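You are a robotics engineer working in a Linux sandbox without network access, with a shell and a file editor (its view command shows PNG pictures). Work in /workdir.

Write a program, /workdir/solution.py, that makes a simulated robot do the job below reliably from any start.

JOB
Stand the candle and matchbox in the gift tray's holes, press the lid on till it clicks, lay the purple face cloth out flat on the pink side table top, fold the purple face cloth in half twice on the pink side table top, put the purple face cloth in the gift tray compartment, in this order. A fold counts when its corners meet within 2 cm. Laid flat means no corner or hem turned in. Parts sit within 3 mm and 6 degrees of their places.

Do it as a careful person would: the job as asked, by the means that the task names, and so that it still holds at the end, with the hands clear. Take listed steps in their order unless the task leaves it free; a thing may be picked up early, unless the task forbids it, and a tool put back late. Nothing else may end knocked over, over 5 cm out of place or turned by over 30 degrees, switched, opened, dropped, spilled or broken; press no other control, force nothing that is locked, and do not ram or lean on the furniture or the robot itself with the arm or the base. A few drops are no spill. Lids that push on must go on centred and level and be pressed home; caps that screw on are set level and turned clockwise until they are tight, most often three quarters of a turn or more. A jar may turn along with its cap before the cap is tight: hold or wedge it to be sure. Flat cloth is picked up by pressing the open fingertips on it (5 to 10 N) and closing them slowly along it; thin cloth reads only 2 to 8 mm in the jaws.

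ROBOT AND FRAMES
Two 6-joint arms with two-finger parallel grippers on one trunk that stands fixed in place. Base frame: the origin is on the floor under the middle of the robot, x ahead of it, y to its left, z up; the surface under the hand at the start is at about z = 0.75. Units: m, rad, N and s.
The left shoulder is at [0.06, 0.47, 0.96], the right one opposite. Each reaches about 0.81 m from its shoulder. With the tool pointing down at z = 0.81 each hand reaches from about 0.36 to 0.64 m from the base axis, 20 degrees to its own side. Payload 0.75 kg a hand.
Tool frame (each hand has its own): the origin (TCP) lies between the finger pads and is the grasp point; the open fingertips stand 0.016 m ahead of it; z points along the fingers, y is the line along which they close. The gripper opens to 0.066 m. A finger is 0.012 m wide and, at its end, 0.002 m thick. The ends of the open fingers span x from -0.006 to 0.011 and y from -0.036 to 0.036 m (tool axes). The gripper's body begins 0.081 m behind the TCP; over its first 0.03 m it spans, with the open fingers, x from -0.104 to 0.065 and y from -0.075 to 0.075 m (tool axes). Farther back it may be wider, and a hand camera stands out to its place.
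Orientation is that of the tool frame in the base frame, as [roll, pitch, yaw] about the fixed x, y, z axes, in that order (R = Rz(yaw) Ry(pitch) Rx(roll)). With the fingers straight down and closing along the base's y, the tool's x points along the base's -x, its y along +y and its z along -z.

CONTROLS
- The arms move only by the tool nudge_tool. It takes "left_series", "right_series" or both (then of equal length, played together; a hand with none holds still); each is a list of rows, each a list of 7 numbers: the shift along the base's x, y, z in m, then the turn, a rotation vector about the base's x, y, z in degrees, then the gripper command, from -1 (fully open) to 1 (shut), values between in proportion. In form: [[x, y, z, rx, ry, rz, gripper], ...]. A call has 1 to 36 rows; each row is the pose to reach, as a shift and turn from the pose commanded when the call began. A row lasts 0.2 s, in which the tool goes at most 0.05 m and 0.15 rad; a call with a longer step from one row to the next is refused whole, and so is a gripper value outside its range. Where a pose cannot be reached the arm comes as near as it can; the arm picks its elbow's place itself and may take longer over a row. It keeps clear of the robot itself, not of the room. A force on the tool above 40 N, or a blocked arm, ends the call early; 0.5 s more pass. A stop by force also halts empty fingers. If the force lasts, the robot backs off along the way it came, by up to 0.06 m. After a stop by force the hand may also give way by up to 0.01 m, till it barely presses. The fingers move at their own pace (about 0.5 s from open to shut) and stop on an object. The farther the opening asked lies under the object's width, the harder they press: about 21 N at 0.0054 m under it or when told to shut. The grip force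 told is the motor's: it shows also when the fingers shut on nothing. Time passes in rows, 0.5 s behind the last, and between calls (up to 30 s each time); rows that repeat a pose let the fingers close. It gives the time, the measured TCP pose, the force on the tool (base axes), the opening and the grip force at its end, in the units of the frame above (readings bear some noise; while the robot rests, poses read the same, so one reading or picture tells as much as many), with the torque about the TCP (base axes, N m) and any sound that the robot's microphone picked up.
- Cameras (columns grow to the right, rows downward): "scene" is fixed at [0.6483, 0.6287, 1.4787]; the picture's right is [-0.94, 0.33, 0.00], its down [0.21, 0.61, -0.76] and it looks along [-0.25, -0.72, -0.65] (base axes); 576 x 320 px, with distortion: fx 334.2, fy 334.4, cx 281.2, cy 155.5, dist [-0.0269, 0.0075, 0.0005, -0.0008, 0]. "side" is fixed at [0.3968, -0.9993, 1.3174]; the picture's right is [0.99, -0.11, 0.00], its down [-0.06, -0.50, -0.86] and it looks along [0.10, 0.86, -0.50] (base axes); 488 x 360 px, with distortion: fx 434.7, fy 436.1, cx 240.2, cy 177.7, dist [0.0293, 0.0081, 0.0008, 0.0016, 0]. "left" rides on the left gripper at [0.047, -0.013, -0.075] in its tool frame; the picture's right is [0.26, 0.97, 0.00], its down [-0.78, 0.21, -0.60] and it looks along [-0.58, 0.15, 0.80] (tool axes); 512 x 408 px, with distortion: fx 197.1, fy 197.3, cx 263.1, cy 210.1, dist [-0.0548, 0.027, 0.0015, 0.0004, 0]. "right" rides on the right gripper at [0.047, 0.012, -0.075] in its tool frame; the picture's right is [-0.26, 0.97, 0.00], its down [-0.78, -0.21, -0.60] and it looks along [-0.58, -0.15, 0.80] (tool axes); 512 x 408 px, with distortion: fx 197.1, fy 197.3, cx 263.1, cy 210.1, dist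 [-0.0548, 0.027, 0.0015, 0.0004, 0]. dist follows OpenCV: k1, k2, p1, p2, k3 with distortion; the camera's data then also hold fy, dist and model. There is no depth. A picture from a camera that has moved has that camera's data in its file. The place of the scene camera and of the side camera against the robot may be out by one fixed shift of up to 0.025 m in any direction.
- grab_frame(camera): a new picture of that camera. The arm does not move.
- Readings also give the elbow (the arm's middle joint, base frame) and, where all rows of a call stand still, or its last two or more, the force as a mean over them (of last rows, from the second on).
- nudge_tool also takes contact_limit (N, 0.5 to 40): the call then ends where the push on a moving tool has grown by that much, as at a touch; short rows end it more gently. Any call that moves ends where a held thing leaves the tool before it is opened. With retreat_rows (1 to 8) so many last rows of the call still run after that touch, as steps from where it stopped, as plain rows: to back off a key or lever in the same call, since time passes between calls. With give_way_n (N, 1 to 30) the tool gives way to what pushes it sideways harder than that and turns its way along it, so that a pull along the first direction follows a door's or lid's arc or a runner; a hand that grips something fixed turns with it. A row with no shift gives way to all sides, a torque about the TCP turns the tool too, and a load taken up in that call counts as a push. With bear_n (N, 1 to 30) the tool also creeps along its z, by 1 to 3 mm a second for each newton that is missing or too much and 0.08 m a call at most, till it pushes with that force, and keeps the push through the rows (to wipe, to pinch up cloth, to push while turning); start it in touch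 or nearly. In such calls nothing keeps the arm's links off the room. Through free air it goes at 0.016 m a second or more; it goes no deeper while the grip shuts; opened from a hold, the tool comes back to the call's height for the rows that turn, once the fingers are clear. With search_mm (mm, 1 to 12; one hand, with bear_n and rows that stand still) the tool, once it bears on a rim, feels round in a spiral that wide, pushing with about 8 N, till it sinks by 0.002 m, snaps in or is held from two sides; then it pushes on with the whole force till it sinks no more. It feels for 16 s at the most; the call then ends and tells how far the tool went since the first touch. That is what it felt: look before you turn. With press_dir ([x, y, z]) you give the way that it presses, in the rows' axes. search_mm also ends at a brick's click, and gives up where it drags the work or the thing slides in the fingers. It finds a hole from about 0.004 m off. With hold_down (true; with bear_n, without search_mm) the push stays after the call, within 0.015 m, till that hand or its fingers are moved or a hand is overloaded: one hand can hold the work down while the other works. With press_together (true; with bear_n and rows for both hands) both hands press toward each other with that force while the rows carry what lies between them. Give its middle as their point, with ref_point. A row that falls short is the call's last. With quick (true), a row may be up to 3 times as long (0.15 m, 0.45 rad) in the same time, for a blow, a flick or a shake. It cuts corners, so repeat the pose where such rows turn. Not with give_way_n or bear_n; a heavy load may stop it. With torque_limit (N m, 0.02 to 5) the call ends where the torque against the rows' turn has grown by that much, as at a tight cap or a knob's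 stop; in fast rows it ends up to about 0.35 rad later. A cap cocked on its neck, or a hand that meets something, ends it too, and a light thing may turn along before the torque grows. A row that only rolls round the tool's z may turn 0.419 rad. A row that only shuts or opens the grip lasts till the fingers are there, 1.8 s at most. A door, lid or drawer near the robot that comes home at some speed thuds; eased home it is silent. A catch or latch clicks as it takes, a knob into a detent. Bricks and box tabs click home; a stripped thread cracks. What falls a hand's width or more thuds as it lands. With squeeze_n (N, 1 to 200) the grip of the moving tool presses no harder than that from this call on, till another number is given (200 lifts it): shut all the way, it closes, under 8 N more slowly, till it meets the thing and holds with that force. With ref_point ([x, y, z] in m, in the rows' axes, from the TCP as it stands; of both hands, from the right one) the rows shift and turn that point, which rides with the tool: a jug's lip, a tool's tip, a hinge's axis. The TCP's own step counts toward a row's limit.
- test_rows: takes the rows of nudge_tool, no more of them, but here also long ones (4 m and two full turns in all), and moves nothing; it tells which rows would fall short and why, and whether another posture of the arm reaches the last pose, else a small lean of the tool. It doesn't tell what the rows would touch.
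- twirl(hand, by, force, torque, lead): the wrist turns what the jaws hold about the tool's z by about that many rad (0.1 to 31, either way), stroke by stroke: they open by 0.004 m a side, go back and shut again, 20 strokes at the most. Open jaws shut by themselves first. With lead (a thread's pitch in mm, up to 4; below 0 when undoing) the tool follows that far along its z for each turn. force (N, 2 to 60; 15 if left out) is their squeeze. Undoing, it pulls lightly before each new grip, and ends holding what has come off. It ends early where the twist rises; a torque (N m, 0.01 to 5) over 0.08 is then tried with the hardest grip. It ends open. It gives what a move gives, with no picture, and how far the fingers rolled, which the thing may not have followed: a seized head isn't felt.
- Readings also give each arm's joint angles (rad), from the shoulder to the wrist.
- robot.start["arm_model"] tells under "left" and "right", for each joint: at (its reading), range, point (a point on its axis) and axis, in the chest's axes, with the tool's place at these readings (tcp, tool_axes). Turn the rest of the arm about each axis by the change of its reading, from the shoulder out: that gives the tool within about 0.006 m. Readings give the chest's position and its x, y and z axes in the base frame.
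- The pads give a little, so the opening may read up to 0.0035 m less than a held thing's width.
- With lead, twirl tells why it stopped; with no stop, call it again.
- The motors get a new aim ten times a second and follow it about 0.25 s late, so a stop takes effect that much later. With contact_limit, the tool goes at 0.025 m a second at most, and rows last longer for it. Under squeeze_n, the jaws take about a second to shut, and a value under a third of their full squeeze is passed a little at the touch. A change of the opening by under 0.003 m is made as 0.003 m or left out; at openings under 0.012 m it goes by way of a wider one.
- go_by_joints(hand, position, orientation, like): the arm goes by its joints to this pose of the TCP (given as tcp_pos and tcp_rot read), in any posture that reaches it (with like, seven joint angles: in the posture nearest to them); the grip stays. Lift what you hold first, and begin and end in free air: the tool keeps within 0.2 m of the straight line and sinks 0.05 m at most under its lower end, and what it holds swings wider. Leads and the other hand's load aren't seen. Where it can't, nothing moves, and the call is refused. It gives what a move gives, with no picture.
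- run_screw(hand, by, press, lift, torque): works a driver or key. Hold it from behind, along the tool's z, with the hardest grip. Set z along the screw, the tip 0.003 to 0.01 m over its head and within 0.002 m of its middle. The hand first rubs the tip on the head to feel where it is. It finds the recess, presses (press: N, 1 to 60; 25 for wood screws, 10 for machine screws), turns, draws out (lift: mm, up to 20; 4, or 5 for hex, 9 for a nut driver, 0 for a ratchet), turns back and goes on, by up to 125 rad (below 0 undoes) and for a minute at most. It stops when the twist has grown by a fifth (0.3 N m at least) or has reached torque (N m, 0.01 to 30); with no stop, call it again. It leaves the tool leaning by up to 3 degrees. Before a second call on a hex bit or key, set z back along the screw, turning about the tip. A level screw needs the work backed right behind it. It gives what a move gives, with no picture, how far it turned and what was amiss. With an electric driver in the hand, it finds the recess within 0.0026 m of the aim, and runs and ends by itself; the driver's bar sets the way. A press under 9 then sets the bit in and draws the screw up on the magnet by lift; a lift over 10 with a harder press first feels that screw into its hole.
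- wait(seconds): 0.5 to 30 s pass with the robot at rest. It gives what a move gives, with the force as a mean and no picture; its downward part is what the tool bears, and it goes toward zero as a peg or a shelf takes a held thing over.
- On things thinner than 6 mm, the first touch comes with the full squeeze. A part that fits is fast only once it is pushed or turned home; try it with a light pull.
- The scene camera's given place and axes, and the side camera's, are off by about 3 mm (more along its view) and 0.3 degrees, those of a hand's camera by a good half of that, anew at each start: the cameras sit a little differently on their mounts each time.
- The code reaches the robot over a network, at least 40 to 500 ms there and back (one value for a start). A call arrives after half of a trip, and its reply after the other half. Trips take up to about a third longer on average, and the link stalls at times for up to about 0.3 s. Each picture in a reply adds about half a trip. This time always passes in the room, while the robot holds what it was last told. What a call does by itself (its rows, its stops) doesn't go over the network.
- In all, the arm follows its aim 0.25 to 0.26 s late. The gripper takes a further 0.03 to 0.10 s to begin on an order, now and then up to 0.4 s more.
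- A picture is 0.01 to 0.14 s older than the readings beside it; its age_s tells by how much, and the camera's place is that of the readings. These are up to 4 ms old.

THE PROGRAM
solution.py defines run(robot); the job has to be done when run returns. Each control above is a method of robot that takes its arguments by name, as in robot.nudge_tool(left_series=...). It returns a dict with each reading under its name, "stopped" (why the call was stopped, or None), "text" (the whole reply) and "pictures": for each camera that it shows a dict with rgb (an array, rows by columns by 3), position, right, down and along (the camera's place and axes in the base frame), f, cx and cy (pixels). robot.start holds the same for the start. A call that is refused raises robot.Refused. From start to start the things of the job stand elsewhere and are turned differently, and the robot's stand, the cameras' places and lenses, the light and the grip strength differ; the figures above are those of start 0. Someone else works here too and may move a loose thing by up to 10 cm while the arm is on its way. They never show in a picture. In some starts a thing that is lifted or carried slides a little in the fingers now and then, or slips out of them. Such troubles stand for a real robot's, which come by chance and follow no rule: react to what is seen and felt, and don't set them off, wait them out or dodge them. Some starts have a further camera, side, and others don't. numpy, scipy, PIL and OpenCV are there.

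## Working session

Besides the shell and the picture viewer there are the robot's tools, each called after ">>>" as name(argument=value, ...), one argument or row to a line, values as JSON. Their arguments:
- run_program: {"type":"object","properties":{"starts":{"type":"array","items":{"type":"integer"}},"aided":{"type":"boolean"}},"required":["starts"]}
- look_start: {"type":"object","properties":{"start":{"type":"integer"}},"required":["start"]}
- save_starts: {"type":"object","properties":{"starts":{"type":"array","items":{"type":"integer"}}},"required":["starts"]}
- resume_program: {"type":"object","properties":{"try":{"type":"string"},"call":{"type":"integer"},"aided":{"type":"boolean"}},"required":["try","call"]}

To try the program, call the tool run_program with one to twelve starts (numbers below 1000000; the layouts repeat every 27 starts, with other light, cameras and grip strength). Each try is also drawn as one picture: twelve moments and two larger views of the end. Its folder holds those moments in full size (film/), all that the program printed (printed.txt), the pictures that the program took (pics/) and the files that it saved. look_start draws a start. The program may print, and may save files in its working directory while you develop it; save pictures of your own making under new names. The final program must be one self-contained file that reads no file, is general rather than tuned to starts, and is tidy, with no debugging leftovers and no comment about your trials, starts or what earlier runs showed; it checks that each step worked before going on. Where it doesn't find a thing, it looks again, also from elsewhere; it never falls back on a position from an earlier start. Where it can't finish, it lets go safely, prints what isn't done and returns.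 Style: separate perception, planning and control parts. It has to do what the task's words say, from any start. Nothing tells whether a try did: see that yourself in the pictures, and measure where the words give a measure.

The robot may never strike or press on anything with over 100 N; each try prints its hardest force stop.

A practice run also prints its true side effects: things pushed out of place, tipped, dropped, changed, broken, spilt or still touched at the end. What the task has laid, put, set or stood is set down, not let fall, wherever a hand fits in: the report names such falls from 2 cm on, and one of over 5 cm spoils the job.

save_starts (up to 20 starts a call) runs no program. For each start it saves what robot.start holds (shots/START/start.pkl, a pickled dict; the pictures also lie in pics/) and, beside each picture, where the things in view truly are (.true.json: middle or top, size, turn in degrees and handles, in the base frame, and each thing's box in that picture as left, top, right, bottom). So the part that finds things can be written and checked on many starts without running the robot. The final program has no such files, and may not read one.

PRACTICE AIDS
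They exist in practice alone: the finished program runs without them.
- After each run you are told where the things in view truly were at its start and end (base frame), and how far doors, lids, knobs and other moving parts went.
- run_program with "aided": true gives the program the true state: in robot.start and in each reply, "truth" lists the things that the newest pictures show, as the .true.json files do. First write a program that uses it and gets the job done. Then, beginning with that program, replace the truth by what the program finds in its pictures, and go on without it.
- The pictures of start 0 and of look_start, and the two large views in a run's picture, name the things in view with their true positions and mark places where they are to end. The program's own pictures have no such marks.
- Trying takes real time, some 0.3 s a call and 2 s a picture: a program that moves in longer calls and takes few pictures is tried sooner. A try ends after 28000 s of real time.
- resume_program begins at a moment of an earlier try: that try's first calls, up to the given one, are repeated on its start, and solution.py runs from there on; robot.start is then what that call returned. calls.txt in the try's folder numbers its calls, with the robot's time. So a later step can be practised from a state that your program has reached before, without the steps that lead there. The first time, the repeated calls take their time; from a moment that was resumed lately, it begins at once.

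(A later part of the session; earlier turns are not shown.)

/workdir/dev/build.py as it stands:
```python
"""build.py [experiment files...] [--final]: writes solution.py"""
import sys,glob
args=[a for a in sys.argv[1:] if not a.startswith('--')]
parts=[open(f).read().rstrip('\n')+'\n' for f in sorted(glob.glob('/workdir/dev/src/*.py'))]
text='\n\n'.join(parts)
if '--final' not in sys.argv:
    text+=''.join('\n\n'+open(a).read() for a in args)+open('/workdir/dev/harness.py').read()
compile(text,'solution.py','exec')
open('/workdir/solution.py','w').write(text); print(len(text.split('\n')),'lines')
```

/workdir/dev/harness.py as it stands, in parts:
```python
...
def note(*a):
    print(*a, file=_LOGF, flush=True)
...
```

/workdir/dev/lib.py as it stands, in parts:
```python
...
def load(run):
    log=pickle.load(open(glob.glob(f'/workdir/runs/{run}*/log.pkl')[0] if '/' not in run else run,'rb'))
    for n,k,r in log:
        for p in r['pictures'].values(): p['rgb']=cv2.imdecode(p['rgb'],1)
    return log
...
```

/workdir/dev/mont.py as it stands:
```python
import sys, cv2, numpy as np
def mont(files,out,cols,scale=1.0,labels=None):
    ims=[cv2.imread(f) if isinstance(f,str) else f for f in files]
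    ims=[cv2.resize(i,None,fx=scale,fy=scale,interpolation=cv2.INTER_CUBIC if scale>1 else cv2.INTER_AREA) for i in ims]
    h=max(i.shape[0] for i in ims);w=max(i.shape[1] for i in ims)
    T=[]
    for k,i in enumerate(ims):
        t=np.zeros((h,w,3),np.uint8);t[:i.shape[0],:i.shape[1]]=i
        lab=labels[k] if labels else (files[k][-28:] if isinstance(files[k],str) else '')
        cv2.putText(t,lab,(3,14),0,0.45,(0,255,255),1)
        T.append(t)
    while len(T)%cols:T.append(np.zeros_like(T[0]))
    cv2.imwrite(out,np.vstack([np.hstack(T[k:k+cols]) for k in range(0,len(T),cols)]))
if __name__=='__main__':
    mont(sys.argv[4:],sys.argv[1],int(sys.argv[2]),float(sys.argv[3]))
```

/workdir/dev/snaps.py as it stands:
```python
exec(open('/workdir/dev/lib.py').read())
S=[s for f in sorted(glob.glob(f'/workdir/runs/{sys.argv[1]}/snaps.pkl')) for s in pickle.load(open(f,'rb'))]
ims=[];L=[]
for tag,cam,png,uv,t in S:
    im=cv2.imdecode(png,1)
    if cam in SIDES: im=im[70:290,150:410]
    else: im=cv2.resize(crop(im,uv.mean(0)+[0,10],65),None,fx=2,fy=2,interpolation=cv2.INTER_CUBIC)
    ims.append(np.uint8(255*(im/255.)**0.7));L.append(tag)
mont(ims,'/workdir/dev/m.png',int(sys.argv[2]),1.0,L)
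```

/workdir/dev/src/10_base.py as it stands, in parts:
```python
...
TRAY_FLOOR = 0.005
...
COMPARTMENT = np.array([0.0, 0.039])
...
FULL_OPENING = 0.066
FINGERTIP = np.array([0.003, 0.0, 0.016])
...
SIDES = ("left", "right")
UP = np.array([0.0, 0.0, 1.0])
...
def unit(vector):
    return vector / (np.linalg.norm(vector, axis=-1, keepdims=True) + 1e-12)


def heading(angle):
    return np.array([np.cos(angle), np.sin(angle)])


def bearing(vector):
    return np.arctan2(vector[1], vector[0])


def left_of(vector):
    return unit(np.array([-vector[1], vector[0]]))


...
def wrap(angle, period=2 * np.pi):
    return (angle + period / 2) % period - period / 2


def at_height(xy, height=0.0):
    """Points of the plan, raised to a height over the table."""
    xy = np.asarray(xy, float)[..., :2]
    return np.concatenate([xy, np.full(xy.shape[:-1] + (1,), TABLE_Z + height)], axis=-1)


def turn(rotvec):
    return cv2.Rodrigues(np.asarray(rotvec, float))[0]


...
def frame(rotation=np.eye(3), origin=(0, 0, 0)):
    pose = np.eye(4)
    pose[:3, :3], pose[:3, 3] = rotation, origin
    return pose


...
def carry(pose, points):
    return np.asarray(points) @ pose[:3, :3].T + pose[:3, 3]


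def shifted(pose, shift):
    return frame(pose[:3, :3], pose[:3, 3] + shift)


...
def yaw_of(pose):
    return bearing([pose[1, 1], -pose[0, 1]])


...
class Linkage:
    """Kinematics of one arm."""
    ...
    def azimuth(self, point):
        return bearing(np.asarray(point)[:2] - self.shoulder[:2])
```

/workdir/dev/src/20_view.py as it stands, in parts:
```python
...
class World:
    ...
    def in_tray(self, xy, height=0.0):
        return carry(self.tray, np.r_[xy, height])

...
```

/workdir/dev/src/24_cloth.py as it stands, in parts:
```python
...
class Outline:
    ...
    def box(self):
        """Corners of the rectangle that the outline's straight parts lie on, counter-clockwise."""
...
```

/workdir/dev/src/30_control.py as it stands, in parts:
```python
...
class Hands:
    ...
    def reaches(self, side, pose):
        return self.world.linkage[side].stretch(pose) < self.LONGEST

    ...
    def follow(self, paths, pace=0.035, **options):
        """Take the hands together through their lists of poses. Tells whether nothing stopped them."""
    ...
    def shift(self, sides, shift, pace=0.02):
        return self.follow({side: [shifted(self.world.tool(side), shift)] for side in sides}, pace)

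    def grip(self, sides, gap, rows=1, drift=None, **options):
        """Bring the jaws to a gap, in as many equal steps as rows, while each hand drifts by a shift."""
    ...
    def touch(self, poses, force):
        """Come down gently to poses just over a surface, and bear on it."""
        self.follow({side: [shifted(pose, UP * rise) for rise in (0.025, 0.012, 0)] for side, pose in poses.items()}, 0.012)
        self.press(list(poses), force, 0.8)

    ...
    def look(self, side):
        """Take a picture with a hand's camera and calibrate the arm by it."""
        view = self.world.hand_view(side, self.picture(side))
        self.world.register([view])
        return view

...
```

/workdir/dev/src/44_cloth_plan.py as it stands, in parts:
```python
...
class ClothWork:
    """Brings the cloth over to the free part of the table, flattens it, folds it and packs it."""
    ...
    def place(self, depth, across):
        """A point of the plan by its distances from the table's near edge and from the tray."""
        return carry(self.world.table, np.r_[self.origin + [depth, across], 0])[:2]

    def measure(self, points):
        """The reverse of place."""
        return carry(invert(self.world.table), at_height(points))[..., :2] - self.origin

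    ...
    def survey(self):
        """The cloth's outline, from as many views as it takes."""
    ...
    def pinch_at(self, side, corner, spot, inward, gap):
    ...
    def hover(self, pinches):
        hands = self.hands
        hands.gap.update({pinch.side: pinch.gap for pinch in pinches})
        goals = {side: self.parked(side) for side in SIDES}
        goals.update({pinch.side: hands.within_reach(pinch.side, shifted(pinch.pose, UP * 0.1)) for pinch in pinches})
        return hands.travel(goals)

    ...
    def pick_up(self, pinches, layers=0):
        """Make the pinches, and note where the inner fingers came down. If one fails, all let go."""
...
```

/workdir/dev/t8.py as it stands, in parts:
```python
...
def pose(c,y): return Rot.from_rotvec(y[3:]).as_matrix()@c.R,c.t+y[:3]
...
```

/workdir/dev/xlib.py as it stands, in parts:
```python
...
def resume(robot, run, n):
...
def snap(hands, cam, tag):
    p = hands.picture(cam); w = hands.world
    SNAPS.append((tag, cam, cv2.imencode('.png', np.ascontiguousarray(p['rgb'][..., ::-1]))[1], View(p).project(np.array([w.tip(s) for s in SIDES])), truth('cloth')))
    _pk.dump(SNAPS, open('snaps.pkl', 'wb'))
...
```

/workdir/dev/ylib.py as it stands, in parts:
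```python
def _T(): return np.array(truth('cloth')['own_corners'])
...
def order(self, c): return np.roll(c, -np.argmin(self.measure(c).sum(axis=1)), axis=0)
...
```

View /workdir/dev/m.png

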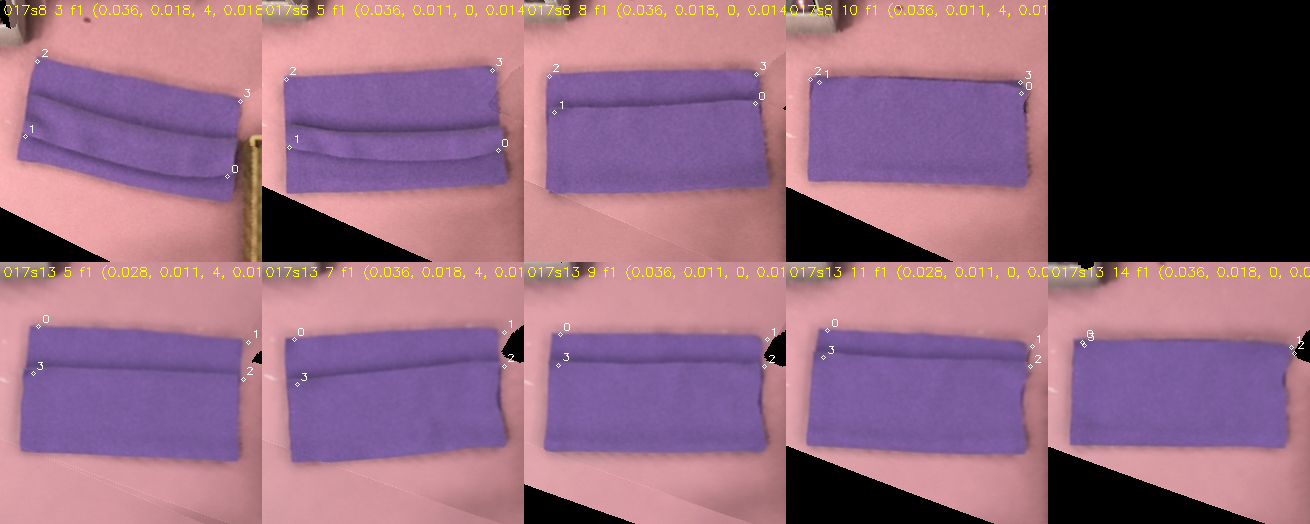

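```bash
cd /workdir; grep '#62 ' runs/017_start8/trace.txt | cut -c250-520; grep '#64 ' runs/017_start8/trace.txt | cut -c180-520; grep -c 'out of reach' runs/017_start*/trace.txt | tr '\n' ' '; grep -h 'out of reach' runs/017_start*/trace.txt | sed -E 's/.*out of reach//; s/[0-9.]+/N/g' | cut -c1-150 | sort | uniq -c | sort -rn | head -8
cat > dev/e10.py <<'E'
def carried(cw, side, rotation, point, height):
    tip = at_height(point, height); axis = np.r_[heading(cw.world.linkage[side].azimuth(tip) - np.pi / 2), 0]
    for lean in np.arange(0, 0.8, 0.03):
        R = turn(axis * lean) @ rotation; pose = frame(R, tip - R @ FINGERTIP)
        if cw.hands.reaches(side, pose): break
    return pose
def tilted(pinch, height):
    tip = carry(pinch.pose, FINGERTIP) + UP * height / 2
    R = turn(-np.r_[left_of(pinch.inward), 0] * np.arcsin(height / pinch.gap)) @ pinch.pose[:3, :3]
    pinch.pose = frame(R, tip - R @ FINGERTIP); return pinch
def both(cw, tag):
    cw.snapcam = 'scene'; cw.dev_stage(tag)
    if 'side' in cw.hands.robot.start['pictures']: snap(cw.hands, 'side', tag)
def corner_pack(cw, box, depth, tilt, goal_centre, floor):
    hands, w, side = cw.hands, cw.world, 'right'
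    inward = unit(box[3] - box[1]); middle = box.mean(0)
    pinch = tilted(cw.pinch_at(side, None, box[1] + depth * inward, inward, 0.064), tilt)
    note('lean', np.arccos(-pinch.pose[2, 2]), 'yaw', yaw_of(pinch.pose))
    cw.hover([pinch]); hands.look(side)
    if not cw.pick_up([pinch]): return note('no pinch')
    R = pinch.pose[:3, :3]; at = lambda p, h: carried(cw, side, R, p, h)
    both(cw, 'pinched'); snap(hands, side, 'pinched')
    goal = goal_centre + pinch.spot - middle
    hands.follow({side: [at(pinch.spot + 0.015 * inward, 0.08), at(pinch.spot + 0.06 * inward, 0.14), at(pinch.spot + 0.06 * inward, 0.19), at(goal + 0.08 * inward, 0.19)]}, 0.02)
    both(cw, 'over')
    hands.follow({side: [at(goal + 0.08 * inward, floor + 0.13), at(goal + 0.025 * inward, floor + 0.08), at(goal, floor + 0.028)]}, 0.015)
    both(cw, 'down')
    hands.grip([side], 0.064, 4, {side: np.r_[-inward * 0.032, 0.004]})
    both(cw, 'open')
    hands.shift([side], UP * 0.08); cw.near = goal_centre
def run(robot):
    w, hands = resume(robot, '017_start0', 264); cw = ClothWork(hands); cw.near = _T()[:, :2].mean(0) + [-0.06, 0.06]
    cw.idx = np.arange(4); cw.snapping = 1
    o = cw.survey(); cw.dev_survey(o, 'f2'); both(cw, 'f2')
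    corner_pack(cw, order(cw, o.box()), 0.052, 0.011, w.in_tray(COMPARTMENT)[:2], TRAY_FLOOR)
    o = cw.survey(); cw.dev_survey(o, 'packed'); both(cw, 'packed')
E
python3 dev/build.py dev/xlib.py dev/ylib.py dev/e10.py; tail -2 runs/017_start0/calls.txt | cut -c1-100
```

```text
each, approached as far as the arm can: row 3 (row 3: joint 2 at its end (1 is at the shoulder); short by 0.008 m and 0.0 rad)
0.0618 0.1   right hand out of reach, approached as far as the arm can: row 4 (row 4: joint 2 at its end (1 is at the shoulder); short by 0.009 m and 0.0 rad)
runs/017_start0/trace.txt:7 runs/017_start13/trace.txt:6 runs/017_start15/trace.txt:9 runs/017_start17/trace.txt:5 runs/017_start21/trace.txt:7 runs/017_start22/trace.txt:9 runs/017_start24/trace.txt:7 runs/017_start25/trace.txt:6 runs/017_start5/trace.txt:6 runs/017_start6/trace.txt:6 runs/017_start8/trace.txt:9 runs/017_start9/trace.txt:9      85 , approached as far as the arm can: row N (row N: joint N at its end (N is at the shoulder); short by N m and N rad)
      1 , approached as far as the arm can: row N (row N: the arm is stretched; short by N m and N rad)
1599 lines
263 489.5 s grab_frame
264 490.3 s grab_frame
```

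>>> resume_program(
  try="017_start0",
  call=264,
  aided=true,
)

```text
start 0: the program ran to its end; ended at 542 s after 32 calls; force stops 0; side effects: none; picture: runs/018_start0/film.png
truly, at the start (base frame, m): lavender tin candle middle [0.584, -0.228, 0.776], turned -41.0 degrees; teal matchbox middle [0.33, -0.478, 0.768], turned 66.0 degrees; gold tin lid middle [0.432, -0.414, 0.758], turned -152.0 degrees; purple face cloth middle [0.615, -0.498, 0.77], its own corners [[0.635, -0.425, 0.756], [0.559, -0.487, 0.753], [0.598, -0.641, 0.753], [0.712, -0.435, 0.754]], 36% lying open; pink side table top top [0.533, -0.058, 0.75], turned -90.0 degrees; gift tray compartment top [0.412, -0.141, 0.755], turned -90.0 degrees; wooden gift tray middle [0.412, -0.18, 0.762], turned -90.0 degrees; toy frog middle [0.702, 0.053, 0.814], turned -104.0 degrees
truly, at the end (base frame, m): lavender tin candle middle [0.584, -0.228, 0.776], turned -41.0 degrees; teal matchbox middle [0.33, -0.478, 0.768], turned 66.0 degrees; gold tin lid middle [0.432, -0.414, 0.758], turned -152.0 degrees; purple face cloth middle [0.409, -0.131, 0.768], its own corners [[0.456, -0.214, 0.773], [0.466, -0.203, 0.775], [0.474, -0.184, 0.777], [0.509, -0.113, 0.78]], 32% lying open; pink side table top top [0.533, -0.058, 0.75], turned -90.0 degrees; gift tray compartment top [0.412, -0.141, 0.755], turned -90.0 degrees; small film bag middle [0.493, 0.506, 0.752]; wooden gift tray middle [0.412, -0.18, 0.762], turned -90.0 degrees; pink glass bead middle [0.444, 0.567, 0.757], turned -50.0 degrees; steel tweezers middle [0.318, 0.592, 0.754], turned 1.0 degrees; snow globe middle [0.669, 0.475, 0.894], turned -90.0 degrees; yellow glass bead middle [0.475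, 0.609, 0.756], turned -70.0 degrees; white thread spool middle [0.646, 0.402, 0.778], turned -90.0 degrees; candle tin middle [0.337, 0.639, 0.763], turned -90.0 degrees; boxed eraser middle [0.656, 0.356, 0.782], turned -94.0 degrees; clear craft case lid middle [0.681, 0.341, 0.82], turned to -0.0 degrees (shut 0.0, open 170.0)
truly, parts that move: pink table drawer slides from 0 (shut) to 210 (open) mm: 0 at the start, 0 to 0 on the way, 0 at the end; clear craft case lid turns from 0 (shut) to 170 (open) degrees: -0 at the start, -0 to -0 on the way, -0 at the end; bright pink case lid turns from 0 (shut) to 170 (open) degrees: 0 at the start, 0 to 0 on the way, 0 at the end; upper organiser drawer slides from 0 (shut) to 62 (open) mm: 0 at the start, 0 to 0 on the way, 0 at the end; tweezers leaf turns from 6 (shut) to 0 (open) degrees: -0 at the start, -0 to -0 on the way, -0 at the end; pale pink case lid turns from 0 (shut) to 170 (open) degrees: 0 at the start, 0 to 0 on the way, 0 at the end
calls 32 real 93
```

```bash
cd /workdir; grep -E '^(STAGE|lean|TOUCH|no pinch)' runs/018_start0/trace.txt | sed -E 's/  +/ /g; s/\[ /[/g; s/STAGE //' | cut -c1-170; python3 dev/snaps.py '018*' 5
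```

```text
f2 corners [292 44 14] [294 44 23] [298 64 25] [291 42 3] tips [96 -171 198] [176 158 321] [62.1 66. ] 
lean 0.5454287123887446 yaw 0.7264788551092385
TOUCH right [3. 6.] 13 0
pinched corners [268 76 27] [270 76 39] [274 82 42] [293 49 6] tips [263 82 27] [94 424 209] [6.8 66. ] 
over corners [125 -76 202] [127 -76 213] [132 -69 216] [241 -75 30] tips [121 -71 202] [94 424 210] [6.8 66. ] 
down corners [180 -145 35] [182 -145 47] [186 -138 50] [242 -75 30] tips [174 -138 34] [94 424 210] [6.8 66. ] 
open corners [189 -176 23] [199 -165 25] [207 -146 27] [242 -75 30] tips [197 -161 38] [94 424 210] [64. 66.] 
packed corners [188 -176 23] [198 -165 25] [206 -146 27] [241 -75 30] tips [110 -142 269] [102 416 197] [64. 66.] 
```

View /workdir/dev/m.png

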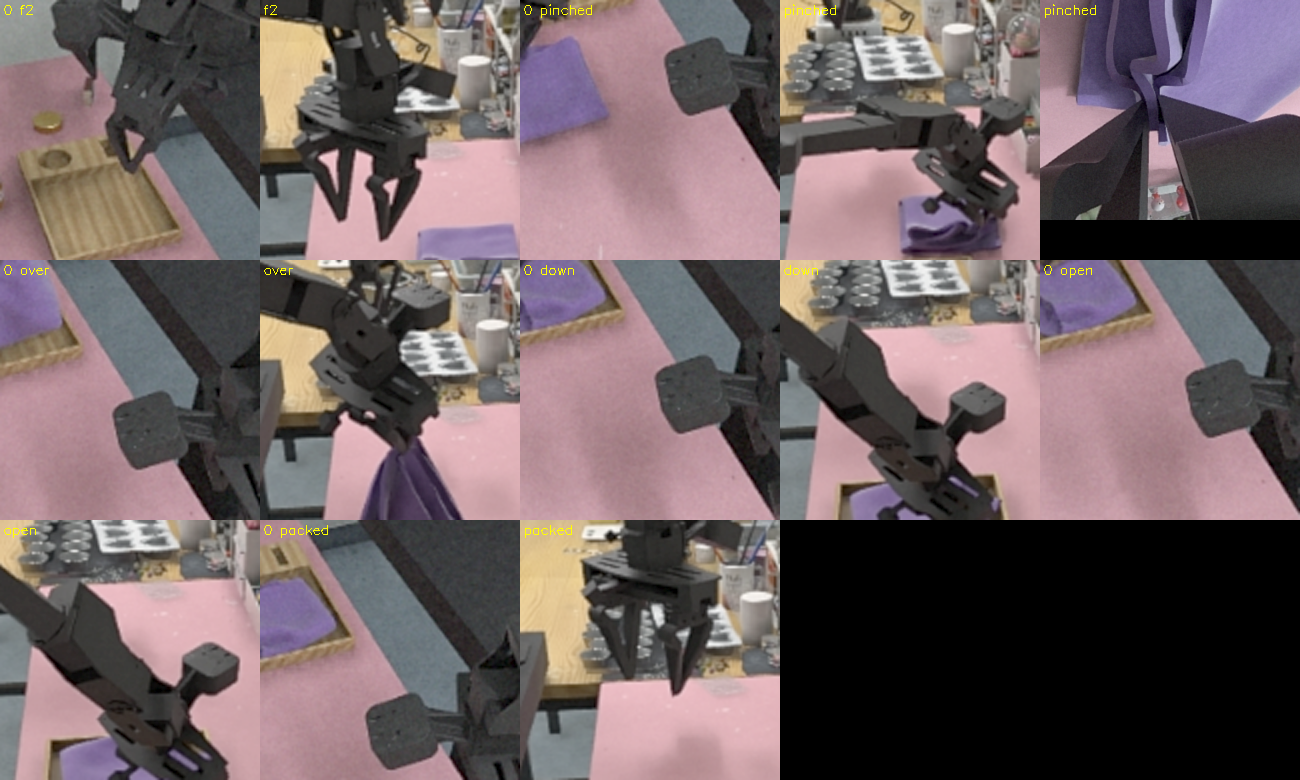

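```bash
cd /workdir; cat > dev/t25.py <<'E'
exec(open('/workdir/dev/lib.py').read())
log=pickle.load(open('runs/017_start8/log.pkl','rb'))
s=log[0][2]
chest = frame(np.transpose(s["chest axes"]), s["chest position"])
L={h:Linkage(s['arm_model'][h],chest) for h in SIDES}
print(L['right'].limits.T)
import re
cnt={}
for f in sorted(glob.glob('runs/017_start*/log.pkl')):
    for i,(n,k,r) in enumerate(pickle.load(open(f,'rb'))):
        m=re.search(r'(\w+) hand out of reach.*?joint (\d) at its end.*?short by ([\d.]+) m',r.get('text',''),re.S)
        if m:
            h=m.group(1); cnt[(h,m.group(2))]=cnt.get((h,m.group(2)),0)+1
            if 'start8' in f or 'start9' in f: print(f[5:16],i,h,m.group(2),m.group(3),np.array(r[h+'_joint angles']),r[h+'_tcp_pos'],len(k[h+'_series']))
print(cnt)
E
python3 dev/t25.py
sed -i 's/np.array(\[w.tip(s) for s in SIDES\])), truth/np.array([w.tip(s) for s in SIDES if w.tip(s)[2] <= min(w.tip(t)[2] for t in SIDES) + 0.02 or hands.gap[s] == 0]) - UP * 0.03), truth/' dev/xlib.py
sed -i 's/0.052, 0.011, w.in_tray/0.05, 0.024, w.in_tray/' dev/e10.py; python3 dev/build.py dev/xlib.py dev/ylib.py dev/e10.py
```

```text
[[-3.05 -1.82  0.03 -3.05 -1.83 -3.05]
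 [ 3.05  1.22  3.11  3.05  2.2   3.05]]
017_start8/ 62 right 2 0.008 [ 0.92  1.22  0.    0.48 -0.05  1.27 -1.23] [0.4524, 0.0275, 0.7741] 4
017_start8/ 64 right 2 0.009 [ 0.91  1.26  0.    0.29 -0.06  1.47 -1.24] [0.4554, 0.0173, 0.8034] 4
017_start8/ 105 right 2 0.005 [ 0.91  1.23  0.    0.44 -0.06  1.3  -1.1 ] [0.458, 0.0255, 0.7786] 4
017_start8/ 106 right 2 0.013 [ 0.91  1.24  0.    0.28 -0.06  1.48 -1.11] [0.457, 0.0214, 0.8191] 4
017_start8/ 161 right 2 0.005 [ 0.92  1.23  0.    0.44 -0.06  1.32 -1.16] [0.4516, 0.0273, 0.7779] 4
017_start8/ 162 right 2 0.012 [ 0.92  1.23  0.    0.24 -0.06  1.5  -1.16] [0.4539, 0.0282, 0.837] 4
017_start8/ 206 right 2 0.007 [ 0.86  1.22  0.    0.52 -0.04  1.02 -1.  ] [0.5042, 0.0365, 0.7762] 4
017_start8/ 226 left 2 0.003 [ 0.85  1.23  0.    0.44 -0.02  1.46  0.74] [0.4594, 0.0194, 0.7742] 4
017_start8/ 228 left 2 0.017 [ 0.86  1.23  0.    0.29 -0.02  1.62  0.74] [0.4544, 0.016, 0.8175] 4
017_start9/ 61 right 2 0.004 [ 0.84  1.24  0.    0.43  0.01  1.22 -0.7 ] [0.4916, 0.0183, 0.7797] 4
017_start9/ 62 right 2 0.015 [ 0.84  1.24  0.    0.27  0.01  1.39 -0.69] [0.4919, 0.0166, 0.8256] 4
017_start9/ 105 right 2 0.005 [ 0.83  1.24  0.    0.43  0.01  1.19 -0.77] [0.5011, 0.0197, 0.7818] 4
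017_start9/ 147 right 2 0.007 [ 0.84  1.23  0.    0.45  0.01  1.18 -0.7 ] [0.4995, 0.0199, 0.7835] 4
017_start9/ 148 right 2 0.016 [ 0.84  1.23  0.    0.26  0.01  1.36 -0.69] [0.5004, 0.0202, 0.8374] 4
017_start9/ 191 right 2 0.006 [ 0.85  1.22  0.    0.48  0.01  1.17 -0.69] [0.4911, 0.0213, 0.7776] 4
017_start9/ 236 right 2 0.001 [ 0.79  1.21  0.    0.53  0.01  0.98 -0.73] [0.5358, 0.0163, 0.7778] 4
017_start9/ 270 left 2 0.007 [0.8  1.23 0.   0.43 0.02 1.38 0.75] [0.4917, 0.0214, 0.7811] 4
017_start9/ 272 left 2 0.018 [0.81 1.24 0.   0.28 0.03 1.54 0.76] [0.4844, 0.0197, 0.8165] 4
{('right', '2'): 66, ('left', '2'): 19}
1599 lines
```

>>> resume_program(
  try="017_start0",
  call=264,
  aided=true,
)

```text
start 0: the program ran to its end; ended at 540 s after 30 calls; force stops 0; side effects: none; picture: runs/019_start0/film.png
truly, at the start (base frame, m): lavender tin candle middle [0.584, -0.228, 0.776], turned -41.0 degrees; teal matchbox middle [0.33, -0.478, 0.768], turned 66.0 degrees; gold tin lid middle [0.432, -0.414, 0.758], turned -152.0 degrees; purple face cloth middle [0.615, -0.498, 0.77], its own corners [[0.635, -0.425, 0.756], [0.559, -0.487, 0.753], [0.598, -0.641, 0.753], [0.712, -0.435, 0.754]], 36% lying open; pink side table top top [0.533, -0.058, 0.75], turned -90.0 degrees; gift tray compartment top [0.412, -0.141, 0.755], turned -90.0 degrees; wooden gift tray middle [0.412, -0.18, 0.762], turned -90.0 degrees; toy frog middle [0.702, 0.053, 0.814], turned -104.0 degrees
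truly, at the end (base frame, m): lavender tin candle middle [0.584, -0.228, 0.776], turned -41.0 degrees; teal matchbox middle [0.33, -0.478, 0.768], turned 66.0 degrees; gold tin lid middle [0.432, -0.414, 0.758], turned -152.0 degrees; purple face cloth middle [0.41, -0.097, 0.769], its own corners [[0.446, -0.236, 0.788], [0.43, -0.216, 0.782], [0.465, -0.019, 0.774], [0.519, -0.009, 0.768]], 43% lying open; pink side table top top [0.533, -0.058, 0.75], turned -90.0 degrees; gift tray compartment top [0.412, -0.141, 0.755], turned -90.0 degrees; small film bag middle [0.493, 0.506, 0.752]; steel tweezers middle [0.318, 0.592, 0.754], turned 1.0 degrees; tweezers leaf middle [0.305, 0.601, 0.755], turned to -0.0 degrees (shut 6.0, open 0.0); snow globe middle [0.669, 0.475, 0.894], turned -90.0 degrees; white thread spool middle [0.646, 0.402, 0.778], turned -90.0 degrees; wooden gift tray middle [0.412, -0.18, 0.762], turned -90.0 degrees; candle tin middle [0.337, 0.639, 0.763], turned -90.0 degrees; boxed eraser middle [0.656, 0.356, 0.782], turned -94.0 degrees; clear craft case lid middle [0.681, 0.341, 0.82], turned to -0.0 degrees (shut 0.0, open 170.0); upper organiser drawer middle [0.666, 0.477, 0.816], slid to 0.0 (shut 0.0, open 0.062)
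truly, parts that move: tweezers leaf turns from 6 (shut) to 0 (open) degrees: -0 at the start, -0 to -0 on the way, -0 at the end; upper organiser drawer slides from 0 (shut) to 62 (open) mm: 0 at the start, 0 to 0 on the way, 0 at the end; clear craft case lid turns from 0 (shut) to 170 (open) degrees: -0 at the start, -0 to -0 on the way, -0 at the end
calls 30 real 83
```

```bash
cd /workdir; grep -E '^(STAGE|lean|TOUCH|no pinch)' runs/019_start0/trace.txt | sed -E 's/  +/ /g; s/\[ /[/g; s/STAGE //' | cut -c1-170; python3 dev/snaps.py '019*' 5
```

```text
f2 corners [292 44 14] [294 44 23] [298 64 25] [291 42 3] tips [97 -171 198] [176 158 322] [62.1 66. ] 
lean 0.6359801432441162 yaw 0.724824638603604
TOUCH right [3. 2.] 20 0
pinched corners [265 71 28] [271 71 39] [277 81 34] [263 68 22] tips [262 76 31] [94 423 208] [4. 66.] 
over corners [124 -82 198] [131 -82 210] [198 17 18] [252 27 18] tips [122 -77 201] [94 423 208] [4. 66.] 
down corners [179 -149 33] [185 -149 45] [198 18 24] [252 28 18] tips [177 -145 34] [94 423 208] [3.9 66. ] 
open corners [178 -198 38] [162 -178 32] [198 18 24] [252 28 18] tips [199 -168 37] [94 423 208] [64.1 66. ] 
packed corners [178 -198 38] [162 -178 32] [197 18 24] [251 28 18] tips [110 11 261] [102 419 197] [64.1 66. ] 
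```

View /workdir/dev/m.png

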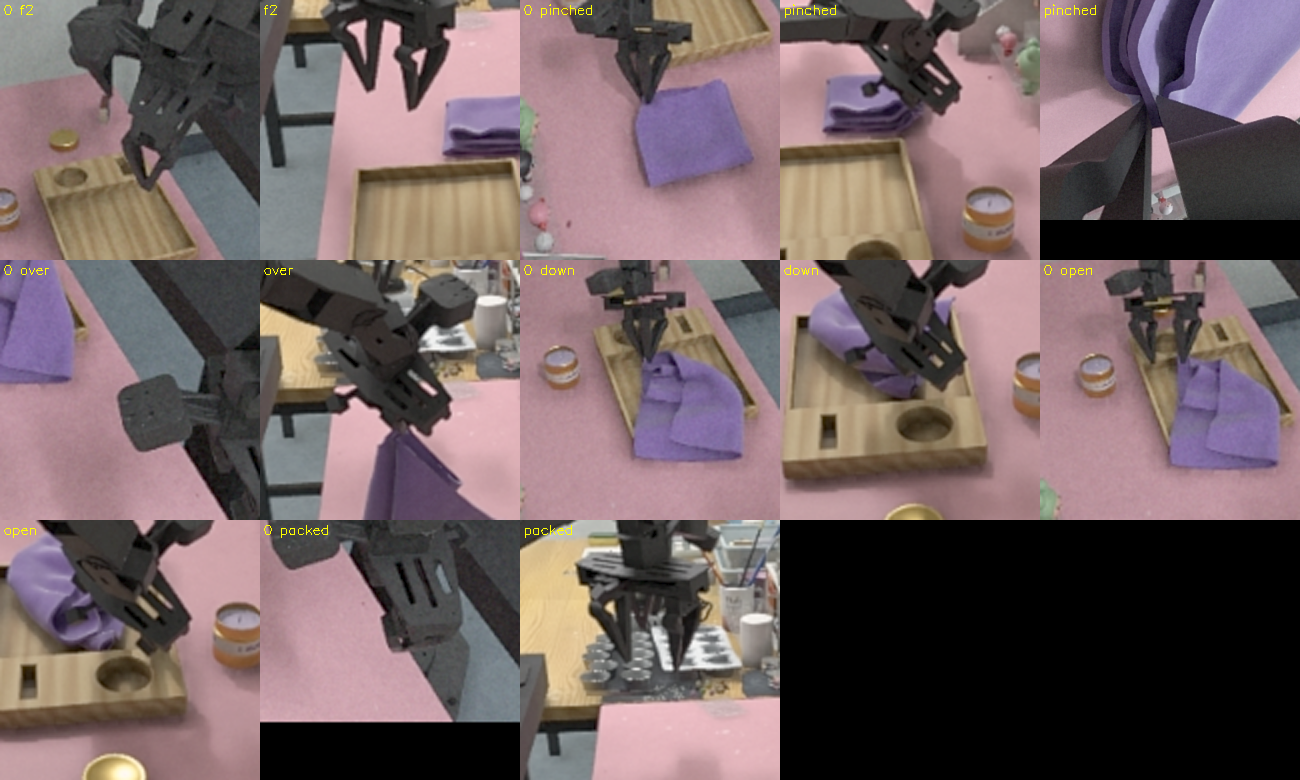

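```bash
cd /workdir; python3 - <<'E'
s=open('dev/e10.py').read()
s=s[:s.index('def corner_pack')]+'''
def slide(cw, box, goal):
    hands = cw.hands; middle = box.mean(0); yaw = wrap(bearing(box[1] - box[0]) - np.pi / 2)
    hands.gap['left'] = FULL_OPENING
    p = cw.pinch_at('left', None, middle + 0.033 * unit(box[1] - box[0]), unit(box[1] - box[0]), 0.066)
    cw.hover([p]); hands.touch({'left': shifted(p.pose, UP * 0.012)}, 3)
    hands.grip(['left'], FULL_OPENING, 8, {'left': np.r_[goal - middle, 0]}, bear_n=3, press_dir=[0, 0, -1])
    hands.shift(['left'], UP * 0.07); cw.near = goal
def edge_pack(cw, box, depth, tilt, share, high=0.06):
    hands, w, side = cw.hands, cw.world, 'right'
    inward = unit(box[2] + box[3] - box[0] - box[1]); middle = box.mean(0)
    pinch = tilted(cw.pinch_at(side, None, box[0] + share * (box[1] - box[0]) + depth * inward, inward, 0.066), tilt)
    note('lean', np.arccos(-pinch.pose[2, 2]), 'yaw', yaw_of(pinch.pose))
    cw.hover([pinch]); hands.look(side)
    if not cw.pick_up([pinch]): return note('no pinch')
    R = pinch.pose[:3, :3]; at = lambda p, h: carried(cw, side, R, p, h)
    both(cw, 'pinched'); snap(hands, side, 'pinched')
    goal = w.in_tray(COMPARTMENT)[:2] + pinch.spot - middle
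    hands.follow({side: [at(pinch.spot, high), at((pinch.spot + goal) / 2, high + 0.01)]}, 0.015)
    both(cw, 'over')
    hands.follow({side: [at(goal + 0.03 * inward, high), at(goal, 0.035)]}, 0.015)
    both(cw, 'down')
    hands.grip([side], 0.066, 4, {side: np.r_[-inward * 0.03, 0.004]})
    hands.shift([side], UP * 0.08); cw.near = w.in_tray(COMPARTMENT)[:2]
def run(robot):
    w, hands = resume(robot, '017_start0', 264); cw = ClothWork(hands); cw.near = _T()[:, :2].mean(0) + [-0.06, 0.06]
    cw.idx = np.arange(4); cw.snapping = 1
    o = cw.survey(); cw.dev_survey(o, 'f2'); cw.dev_stage('f2')
    slide(cw, order(cw, o.box()), cw.place(cw.measure(w.in_tray(COMPARTMENT)[:2])[0], 0.115))
    o = cw.survey(); cw.dev_survey(o, 'slid'); cw.dev_stage('slid')
    edge_pack(cw, order(cw, o.box()), 0.052, 0.018, 0.6)
    o = cw.survey(); cw.dev_survey(o, 'packed'); both(cw, 'packed')
'''
open('dev/e11.py','w').write(s)
E
python3 dev/build.py dev/xlib.py dev/ylib.py dev/e11.py
```

```text
1608 lines
```

>>> resume_program(
  try="017_start0",
  call=264,
  aided=true,
)

```text
start 0: the program ran to its end; ended at 552 s after 35 calls; force stops 0; side effects: none; picture: runs/020_start0/film.png
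truly, at the start (base frame, m): lavender tin candle middle [0.584, -0.228, 0.776], turned -41.0 degrees; teal matchbox middle [0.33, -0.478, 0.768], turned 66.0 degrees; gold tin lid middle [0.432, -0.414, 0.758], turned -152.0 degrees; purple face cloth middle [0.615, -0.498, 0.77], its own corners [[0.635, -0.425, 0.756], [0.559, -0.487, 0.753], [0.598, -0.641, 0.753], [0.712, -0.435, 0.754]], 36% lying open; pink side table top top [0.533, -0.058, 0.75], turned -90.0 degrees; gift tray compartment top [0.412, -0.141, 0.755], turned -90.0 degrees; wooden gift tray middle [0.412, -0.18, 0.762], turned -90.0 degrees; toy frog middle [0.702, 0.053, 0.814], turned -104.0 degrees
truly, at the end (base frame, m): lavender tin candle middle [0.584, -0.228, 0.776], turned -41.0 degrees; teal matchbox middle [0.33, -0.478, 0.768], turned 66.0 degrees; gold tin lid middle [0.432, -0.414, 0.758], turned -152.0 degrees; purple face cloth middle [0.412, -0.136, 0.77], its own corners [[0.454, -0.219, 0.758], [0.457, -0.223, 0.769], [0.469, -0.202, 0.775], [0.451, -0.207, 0.758]], 26% lying open; pink side table top top [0.533, -0.058, 0.75], turned -90.0 degrees; gift tray compartment top [0.412, -0.141, 0.755], turned -90.0 degrees; small film bag middle [0.493, 0.506, 0.752]; pink glass bead middle [0.444, 0.567, 0.757], turned -50.0 degrees; wooden gift tray middle [0.412, -0.18, 0.762], turned -90.0 degrees; steel tweezers middle [0.318, 0.592, 0.754], turned 1.0 degrees; tweezers leaf middle [0.305, 0.601, 0.755], turned to -0.0 degrees (shut 6.0, open 0.0); snow globe middle [0.669, 0.475, 0.894], turned -90.0 degrees; white thread spool middle [0.646, 0.402, 0.778], turned -90.0 degrees; candle tin middle [0.337, 0.639, 0.763], turned -90.0 degrees; boxed eraser middle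 [0.656, 0.356, 0.782], turned -94.0 degrees; clear craft case lid middle [0.681, 0.341, 0.82], turned to -0.0 degrees (shut 0.0, open 170.0)
truly, parts that move: tweezers leaf turns from 6 (shut) to 0 (open) degrees: -0 at the start, -0 to -0 on the way, -0 at the end; upper organiser drawer slides from 0 (shut) to 62 (open) mm: 0 at the start, 0 to 0 on the way, 0 at the end; clear craft case lid turns from 0 (shut) to 170 (open) degrees: -0 at the start, -0 to -0 on the way, -0 at the end
calls 35 real 132
```

```bash
cd /workdir; cat > dev/st.sh <<'E'
grep -E '^(STAGE|lean|TOUCH|no pinch)' runs/$1*/trace.txt | sed -E 's/  +/ /g; s/\[ /[/g; s/STAGE //; s/corners //' | cut -c1-170 | uniq; python3 dev/snaps.py "$1*" 6
E
sh dev/st.sh 020
```

```text
f2 [292 44 14] [294 44 23] [298 64 25] [291 42 3] tips [97 -171 198] [176 158 322] [62.1 66. ] 
slid [202 45 13] [203 45 23] [209 65 25] [201 42 3] tips [97 -173 193] [116 138 324] [62.1 66. ] 
lean 0.6893031175431538 yaw -0.09195589838846992
TOUCH right [0. -2.] 17 0
pinched [193 65 31] [201 72 59] [206 83 51] [177 56 15] tips [157 94 29] [95 419 211] [8.7 66. ] 
over [188 -34 80] [194 -24 111] [200 -11 99] [170 -46 64] tips [150 -8 78] [94 419 211] [8.7 66. ] 
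down [185 -158 42] [192 -148 72] [198 -138 61] [172 -163 17] tips [149 -127 38] [94 419 211] [8.7 66. ] 
packed [186 -181 8] [189 -185 19] [201 -164 25] [183 -169 8] tips [135 -67 261] [103 419 197] [65.7 66. ] 
```

View /workdir/dev/m.png

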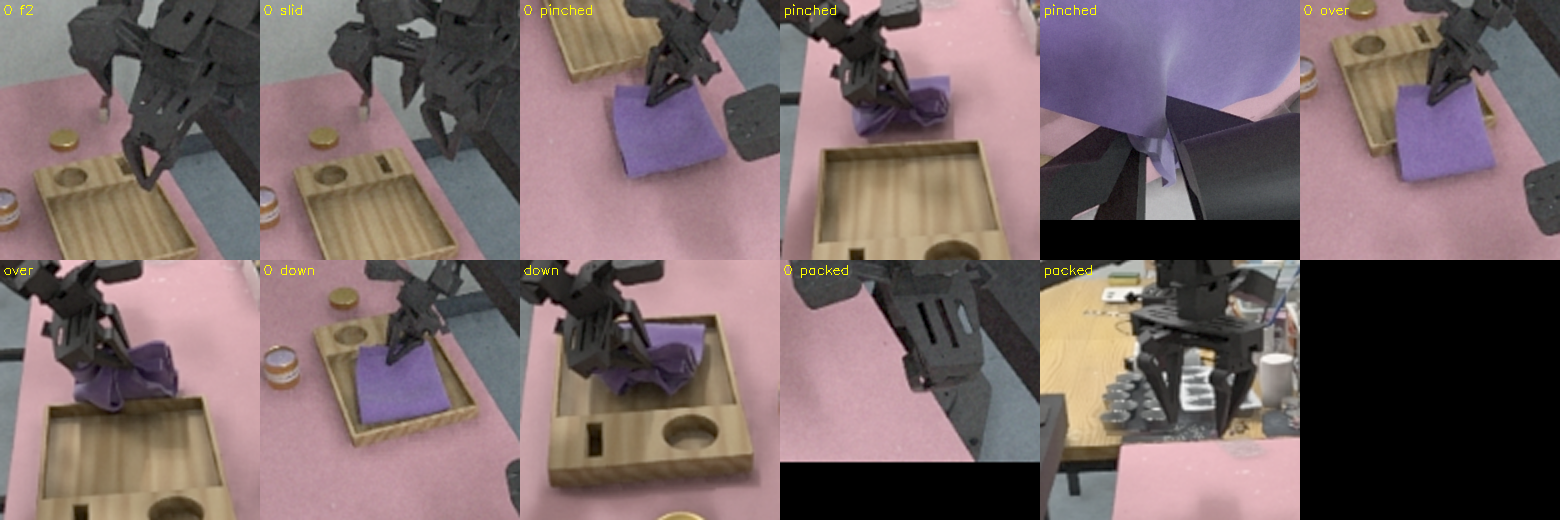

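```bash
cd /workdir; for s in 17 8 0; do echo == $s; awk '/^FLAT/{p=1} /^FOLD1/{print; p=0} p' runs/017_start$s/trace.txt | grep -E '^(FLAT|CLOSE|TOUCH|OFFSETS|AGAIN|STAGE|FOLD1)' | tail -20 | sed -E 's/  +/ /g; s/\[ /[/g; s/array//g; s/STAGE low corners//' | cut -c1-150 | head -$([ $s = 0 ] && echo 10 || echo 20); done
```

```text
== 17
 [231 84 19] [317 73 7] [300 341 3] [222 320 15] tips [227 89 14] [218 316 13] [6.4 4.8] [228 89 216 316]
FOLD1 260 (0.036, 0.018, 0, 0.014) err [12 4 10] [0 -5 21]
FLAT 284 1.0 [6. -1. 6. 3. 0. -2. 3. -2.]
CLOSE right corner 1 [6. -1.] None lean 0.64 yaw 119
CLOSE left corner 2 [3. -2.] (([0., -1.]), 1.7) lean 0.56 yaw -112
TOUCH right [1. 7.] 9 3
TOUCH left [1. -1.] 3 -4
OFFSETS [-84. 33. -90. -12.]
AGAIN [None, ([-8., -5.])]
 [214 89 25] [300 60 10] [302 328 3] [215 319 20] tips [211 89 19] [210 312 16] [4.8 4.8] [212 88 209 310]
FOLD1 306 (0.036, 0.011, 4, 0.018) err [21 12 9] [-7 -2 21]
FLAT 329 1.0 [5. 0. 5. 7. -1. -3. 4. -3.]
CLOSE right corner 1 [5. 0.] (([6., -1.]), 2.4) lean 0.56 yaw 130
CLOSE left corner 2 [4. -3.] (([0., -1.]), 1.7) lean 0.52 yaw -114
TOUCH right [2. 7.] 9 2
TOUCH left [-3. 3.] 3 -4
OFFSETS [-18. 29. -23. -9.]
AGAIN [([4., 5.]), None]
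 [277 80 23] [314 56 9] [316 322 3] [289 316 11] tips [275 80 18] [289 309 17] [2.8 4. ] [277 80 291 309]
FOLD1 351 (0.028, 0.011, 4, 0.018) err [17 13 3] [-3 -5 26]
== 8
TOUCH left [3. -2.] 6 -1
FOLD1 failed (0.028, 0.011, 0, 0.014)
FLAT 146 1.0 [-1. 1. -7. 4. -5. -2. -2. -2.]
CLOSE right corner 0 [-1. 1.] (([-2., -3.]), 1.6) lean 0.52 yaw 119
CLOSE left corner 1 [-2. -2.] (([-2., 1.]), 2.2) lean 0.4 yaw -110
TOUCH right [2. 2.] 6 -1
TOUCH left [-1. -1.] 5 -1
OFFSETS [-84. 28. -86. -17.]
AGAIN [([-15., 5.]), ([-8., -4.])]
 [201 63 13] [288 47 3] [293 314 3] [219 298 13] tips [202 69 14] [218 294 14] [4.7 4.3] [201 70 218 293]
FOLD1 168 (0.036, 0.018, 0, 0.014) err [16 0 15] [7 -8 21]
FLAT 190 1.0 [-1. 0. -5. 8. -4. -3. -2. -0.]
CLOSE right corner 0 [-1. 0.] (([-3., -2.]), 1.7) lean 0.56 yaw 109
CLOSE left corner 1 [-2. -0.] (([-2., -0.]), 2.1) lean 0.4 yaw -121
TOUCH right [4. 6.] 6 -1
TOUCH left [-2. -0.] 5 -1
OFFSETS [-37. 21. -29. -19.]
AGAIN [([-4., 9.]), ([-9., 4.])]
 [264 59 19] [300 48 3] [295 315 3] [267 298 15] tips [266 68 19] [266 296 17] [3.7 4.1] [265 65 267 295]
FOLD1 212 (0.036, 0.011, 4, 0.018) err [-14 0 20] [-4 -11 22]
== 0
 [214 45 20] [295 41 3] [291 311 9] [201 308 20] tips [211 63 23] [197 295 17] [5.9 5.3] [207 60 198 293]
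FOLD1 160 (0.036, 0.018, 4, 0.018) err [6 3 15] [-3 -2 18]
FLAT 184 1.0 [6. -4. 2. 2. 4. -3. 5. -3.]
CLOSE right corner 0 [6. -4.] (([3., -2.]), 1.4) lean 0.0 yaw 89
CLOSE left corner 1 [5. -3.] (([4., -3.]), 1.3) lean 0.0 yaw -92
TOUCH right [1. 2.] 5 2
TOUCH left [-1. 0.] 4 0
OFFSETS [-91. 18. -91. -9.]
AGAIN [([-4., 5.]), ([-4., 3.])]
 [210 53 11] [294 45 3] [302 318 10] [216 318 14] tips [205 66 14] [212 311 14] [4.4 4.3] [207 66 211 311]
```

```bash
cd /workdir; python3 - <<'E'
import json,glob,numpy as np
D={}
for s in range(27):
    things={}
    for f in glob.glob(f'shots/{s}/pics/*.true.json'):
        T=json.load(open(f)); T=T if isinstance(T,list) else T.get('things',T)
        for t in T: things[t['name']]=t
    tb=things['pink side table top']['top']
    for n,t in things.items():
        if 'centre' in t and 'size' in t:
            c=np.array(t['centre'])-tb; a=np.radians(t.get('yaw',0)); h=np.array(t['size'])/2
            e=np.abs([[np.cos(a),-np.sin(a)],[np.sin(a),np.cos(a)]])@h[:2]
            D.setdefault(n,[]).append([c[0]-e[0],c[0]+e[0],c[1]-e[1],c[1]+e[1],c[2]+h[2]])
for n,v in sorted(D.items(),key=lambda kv:np.min(kv[1],0)[2]):
    v=np.array(v); lo,hi=v.min(0),v.max(0)
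    if lo[0]<0.3 and hi[3]>-0.75 and lo[2]<0.6 and hi[4]>-0.01 and 'bead' not in n and 'bow' not in n: print(f"{n:28s} n{len(v)} x {lo[0]:.3f}..{hi[1]:.3f} y {lo[2]:.3f}..{hi[3]:.3f} top {hi[4]:.3f}")
E
```

```text
teal matchbox                n27 x -0.233..0.112 y -0.491..-0.158 top 0.037
gold tin lid                 n27 x -0.202..0.159 y -0.475..-0.027 top 0.016
lavender tin candle          n27 x -0.121..0.174 y -0.356..0.050 top 0.052
wooden gift tray             n17 x -0.223..-0.019 y -0.263..0.019 top 0.024
toy frog                     n15 x 0.139..0.199 y 0.080..0.142 top 0.098
toy owl                      n10 x 0.203..0.255 y 0.081..0.137 top 0.126
clear display stand          n8 x 0.149..0.253 y 0.086..0.282 top 0.066
toy pig                      n8 x 0.201..0.255 y 0.129..0.185 top 0.127
toy mouse                    n10 x 0.155..0.195 y 0.141..0.183 top 0.076
toy chick                    n1 x 0.201..0.257 y 0.177..0.235 top 0.128
toy duck                     n10 x 0.167..0.187 y 0.185..0.207 top 0.054
toy crab                     n10 x 0.150..0.180 y 0.218..0.250 top 0.064
toy lamb                     n8 x 0.152..0.178 y 0.257..0.283 top 0.062
pink bauble                  n5 x 0.106..0.138 y 0.322..0.354 top 0.050
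```

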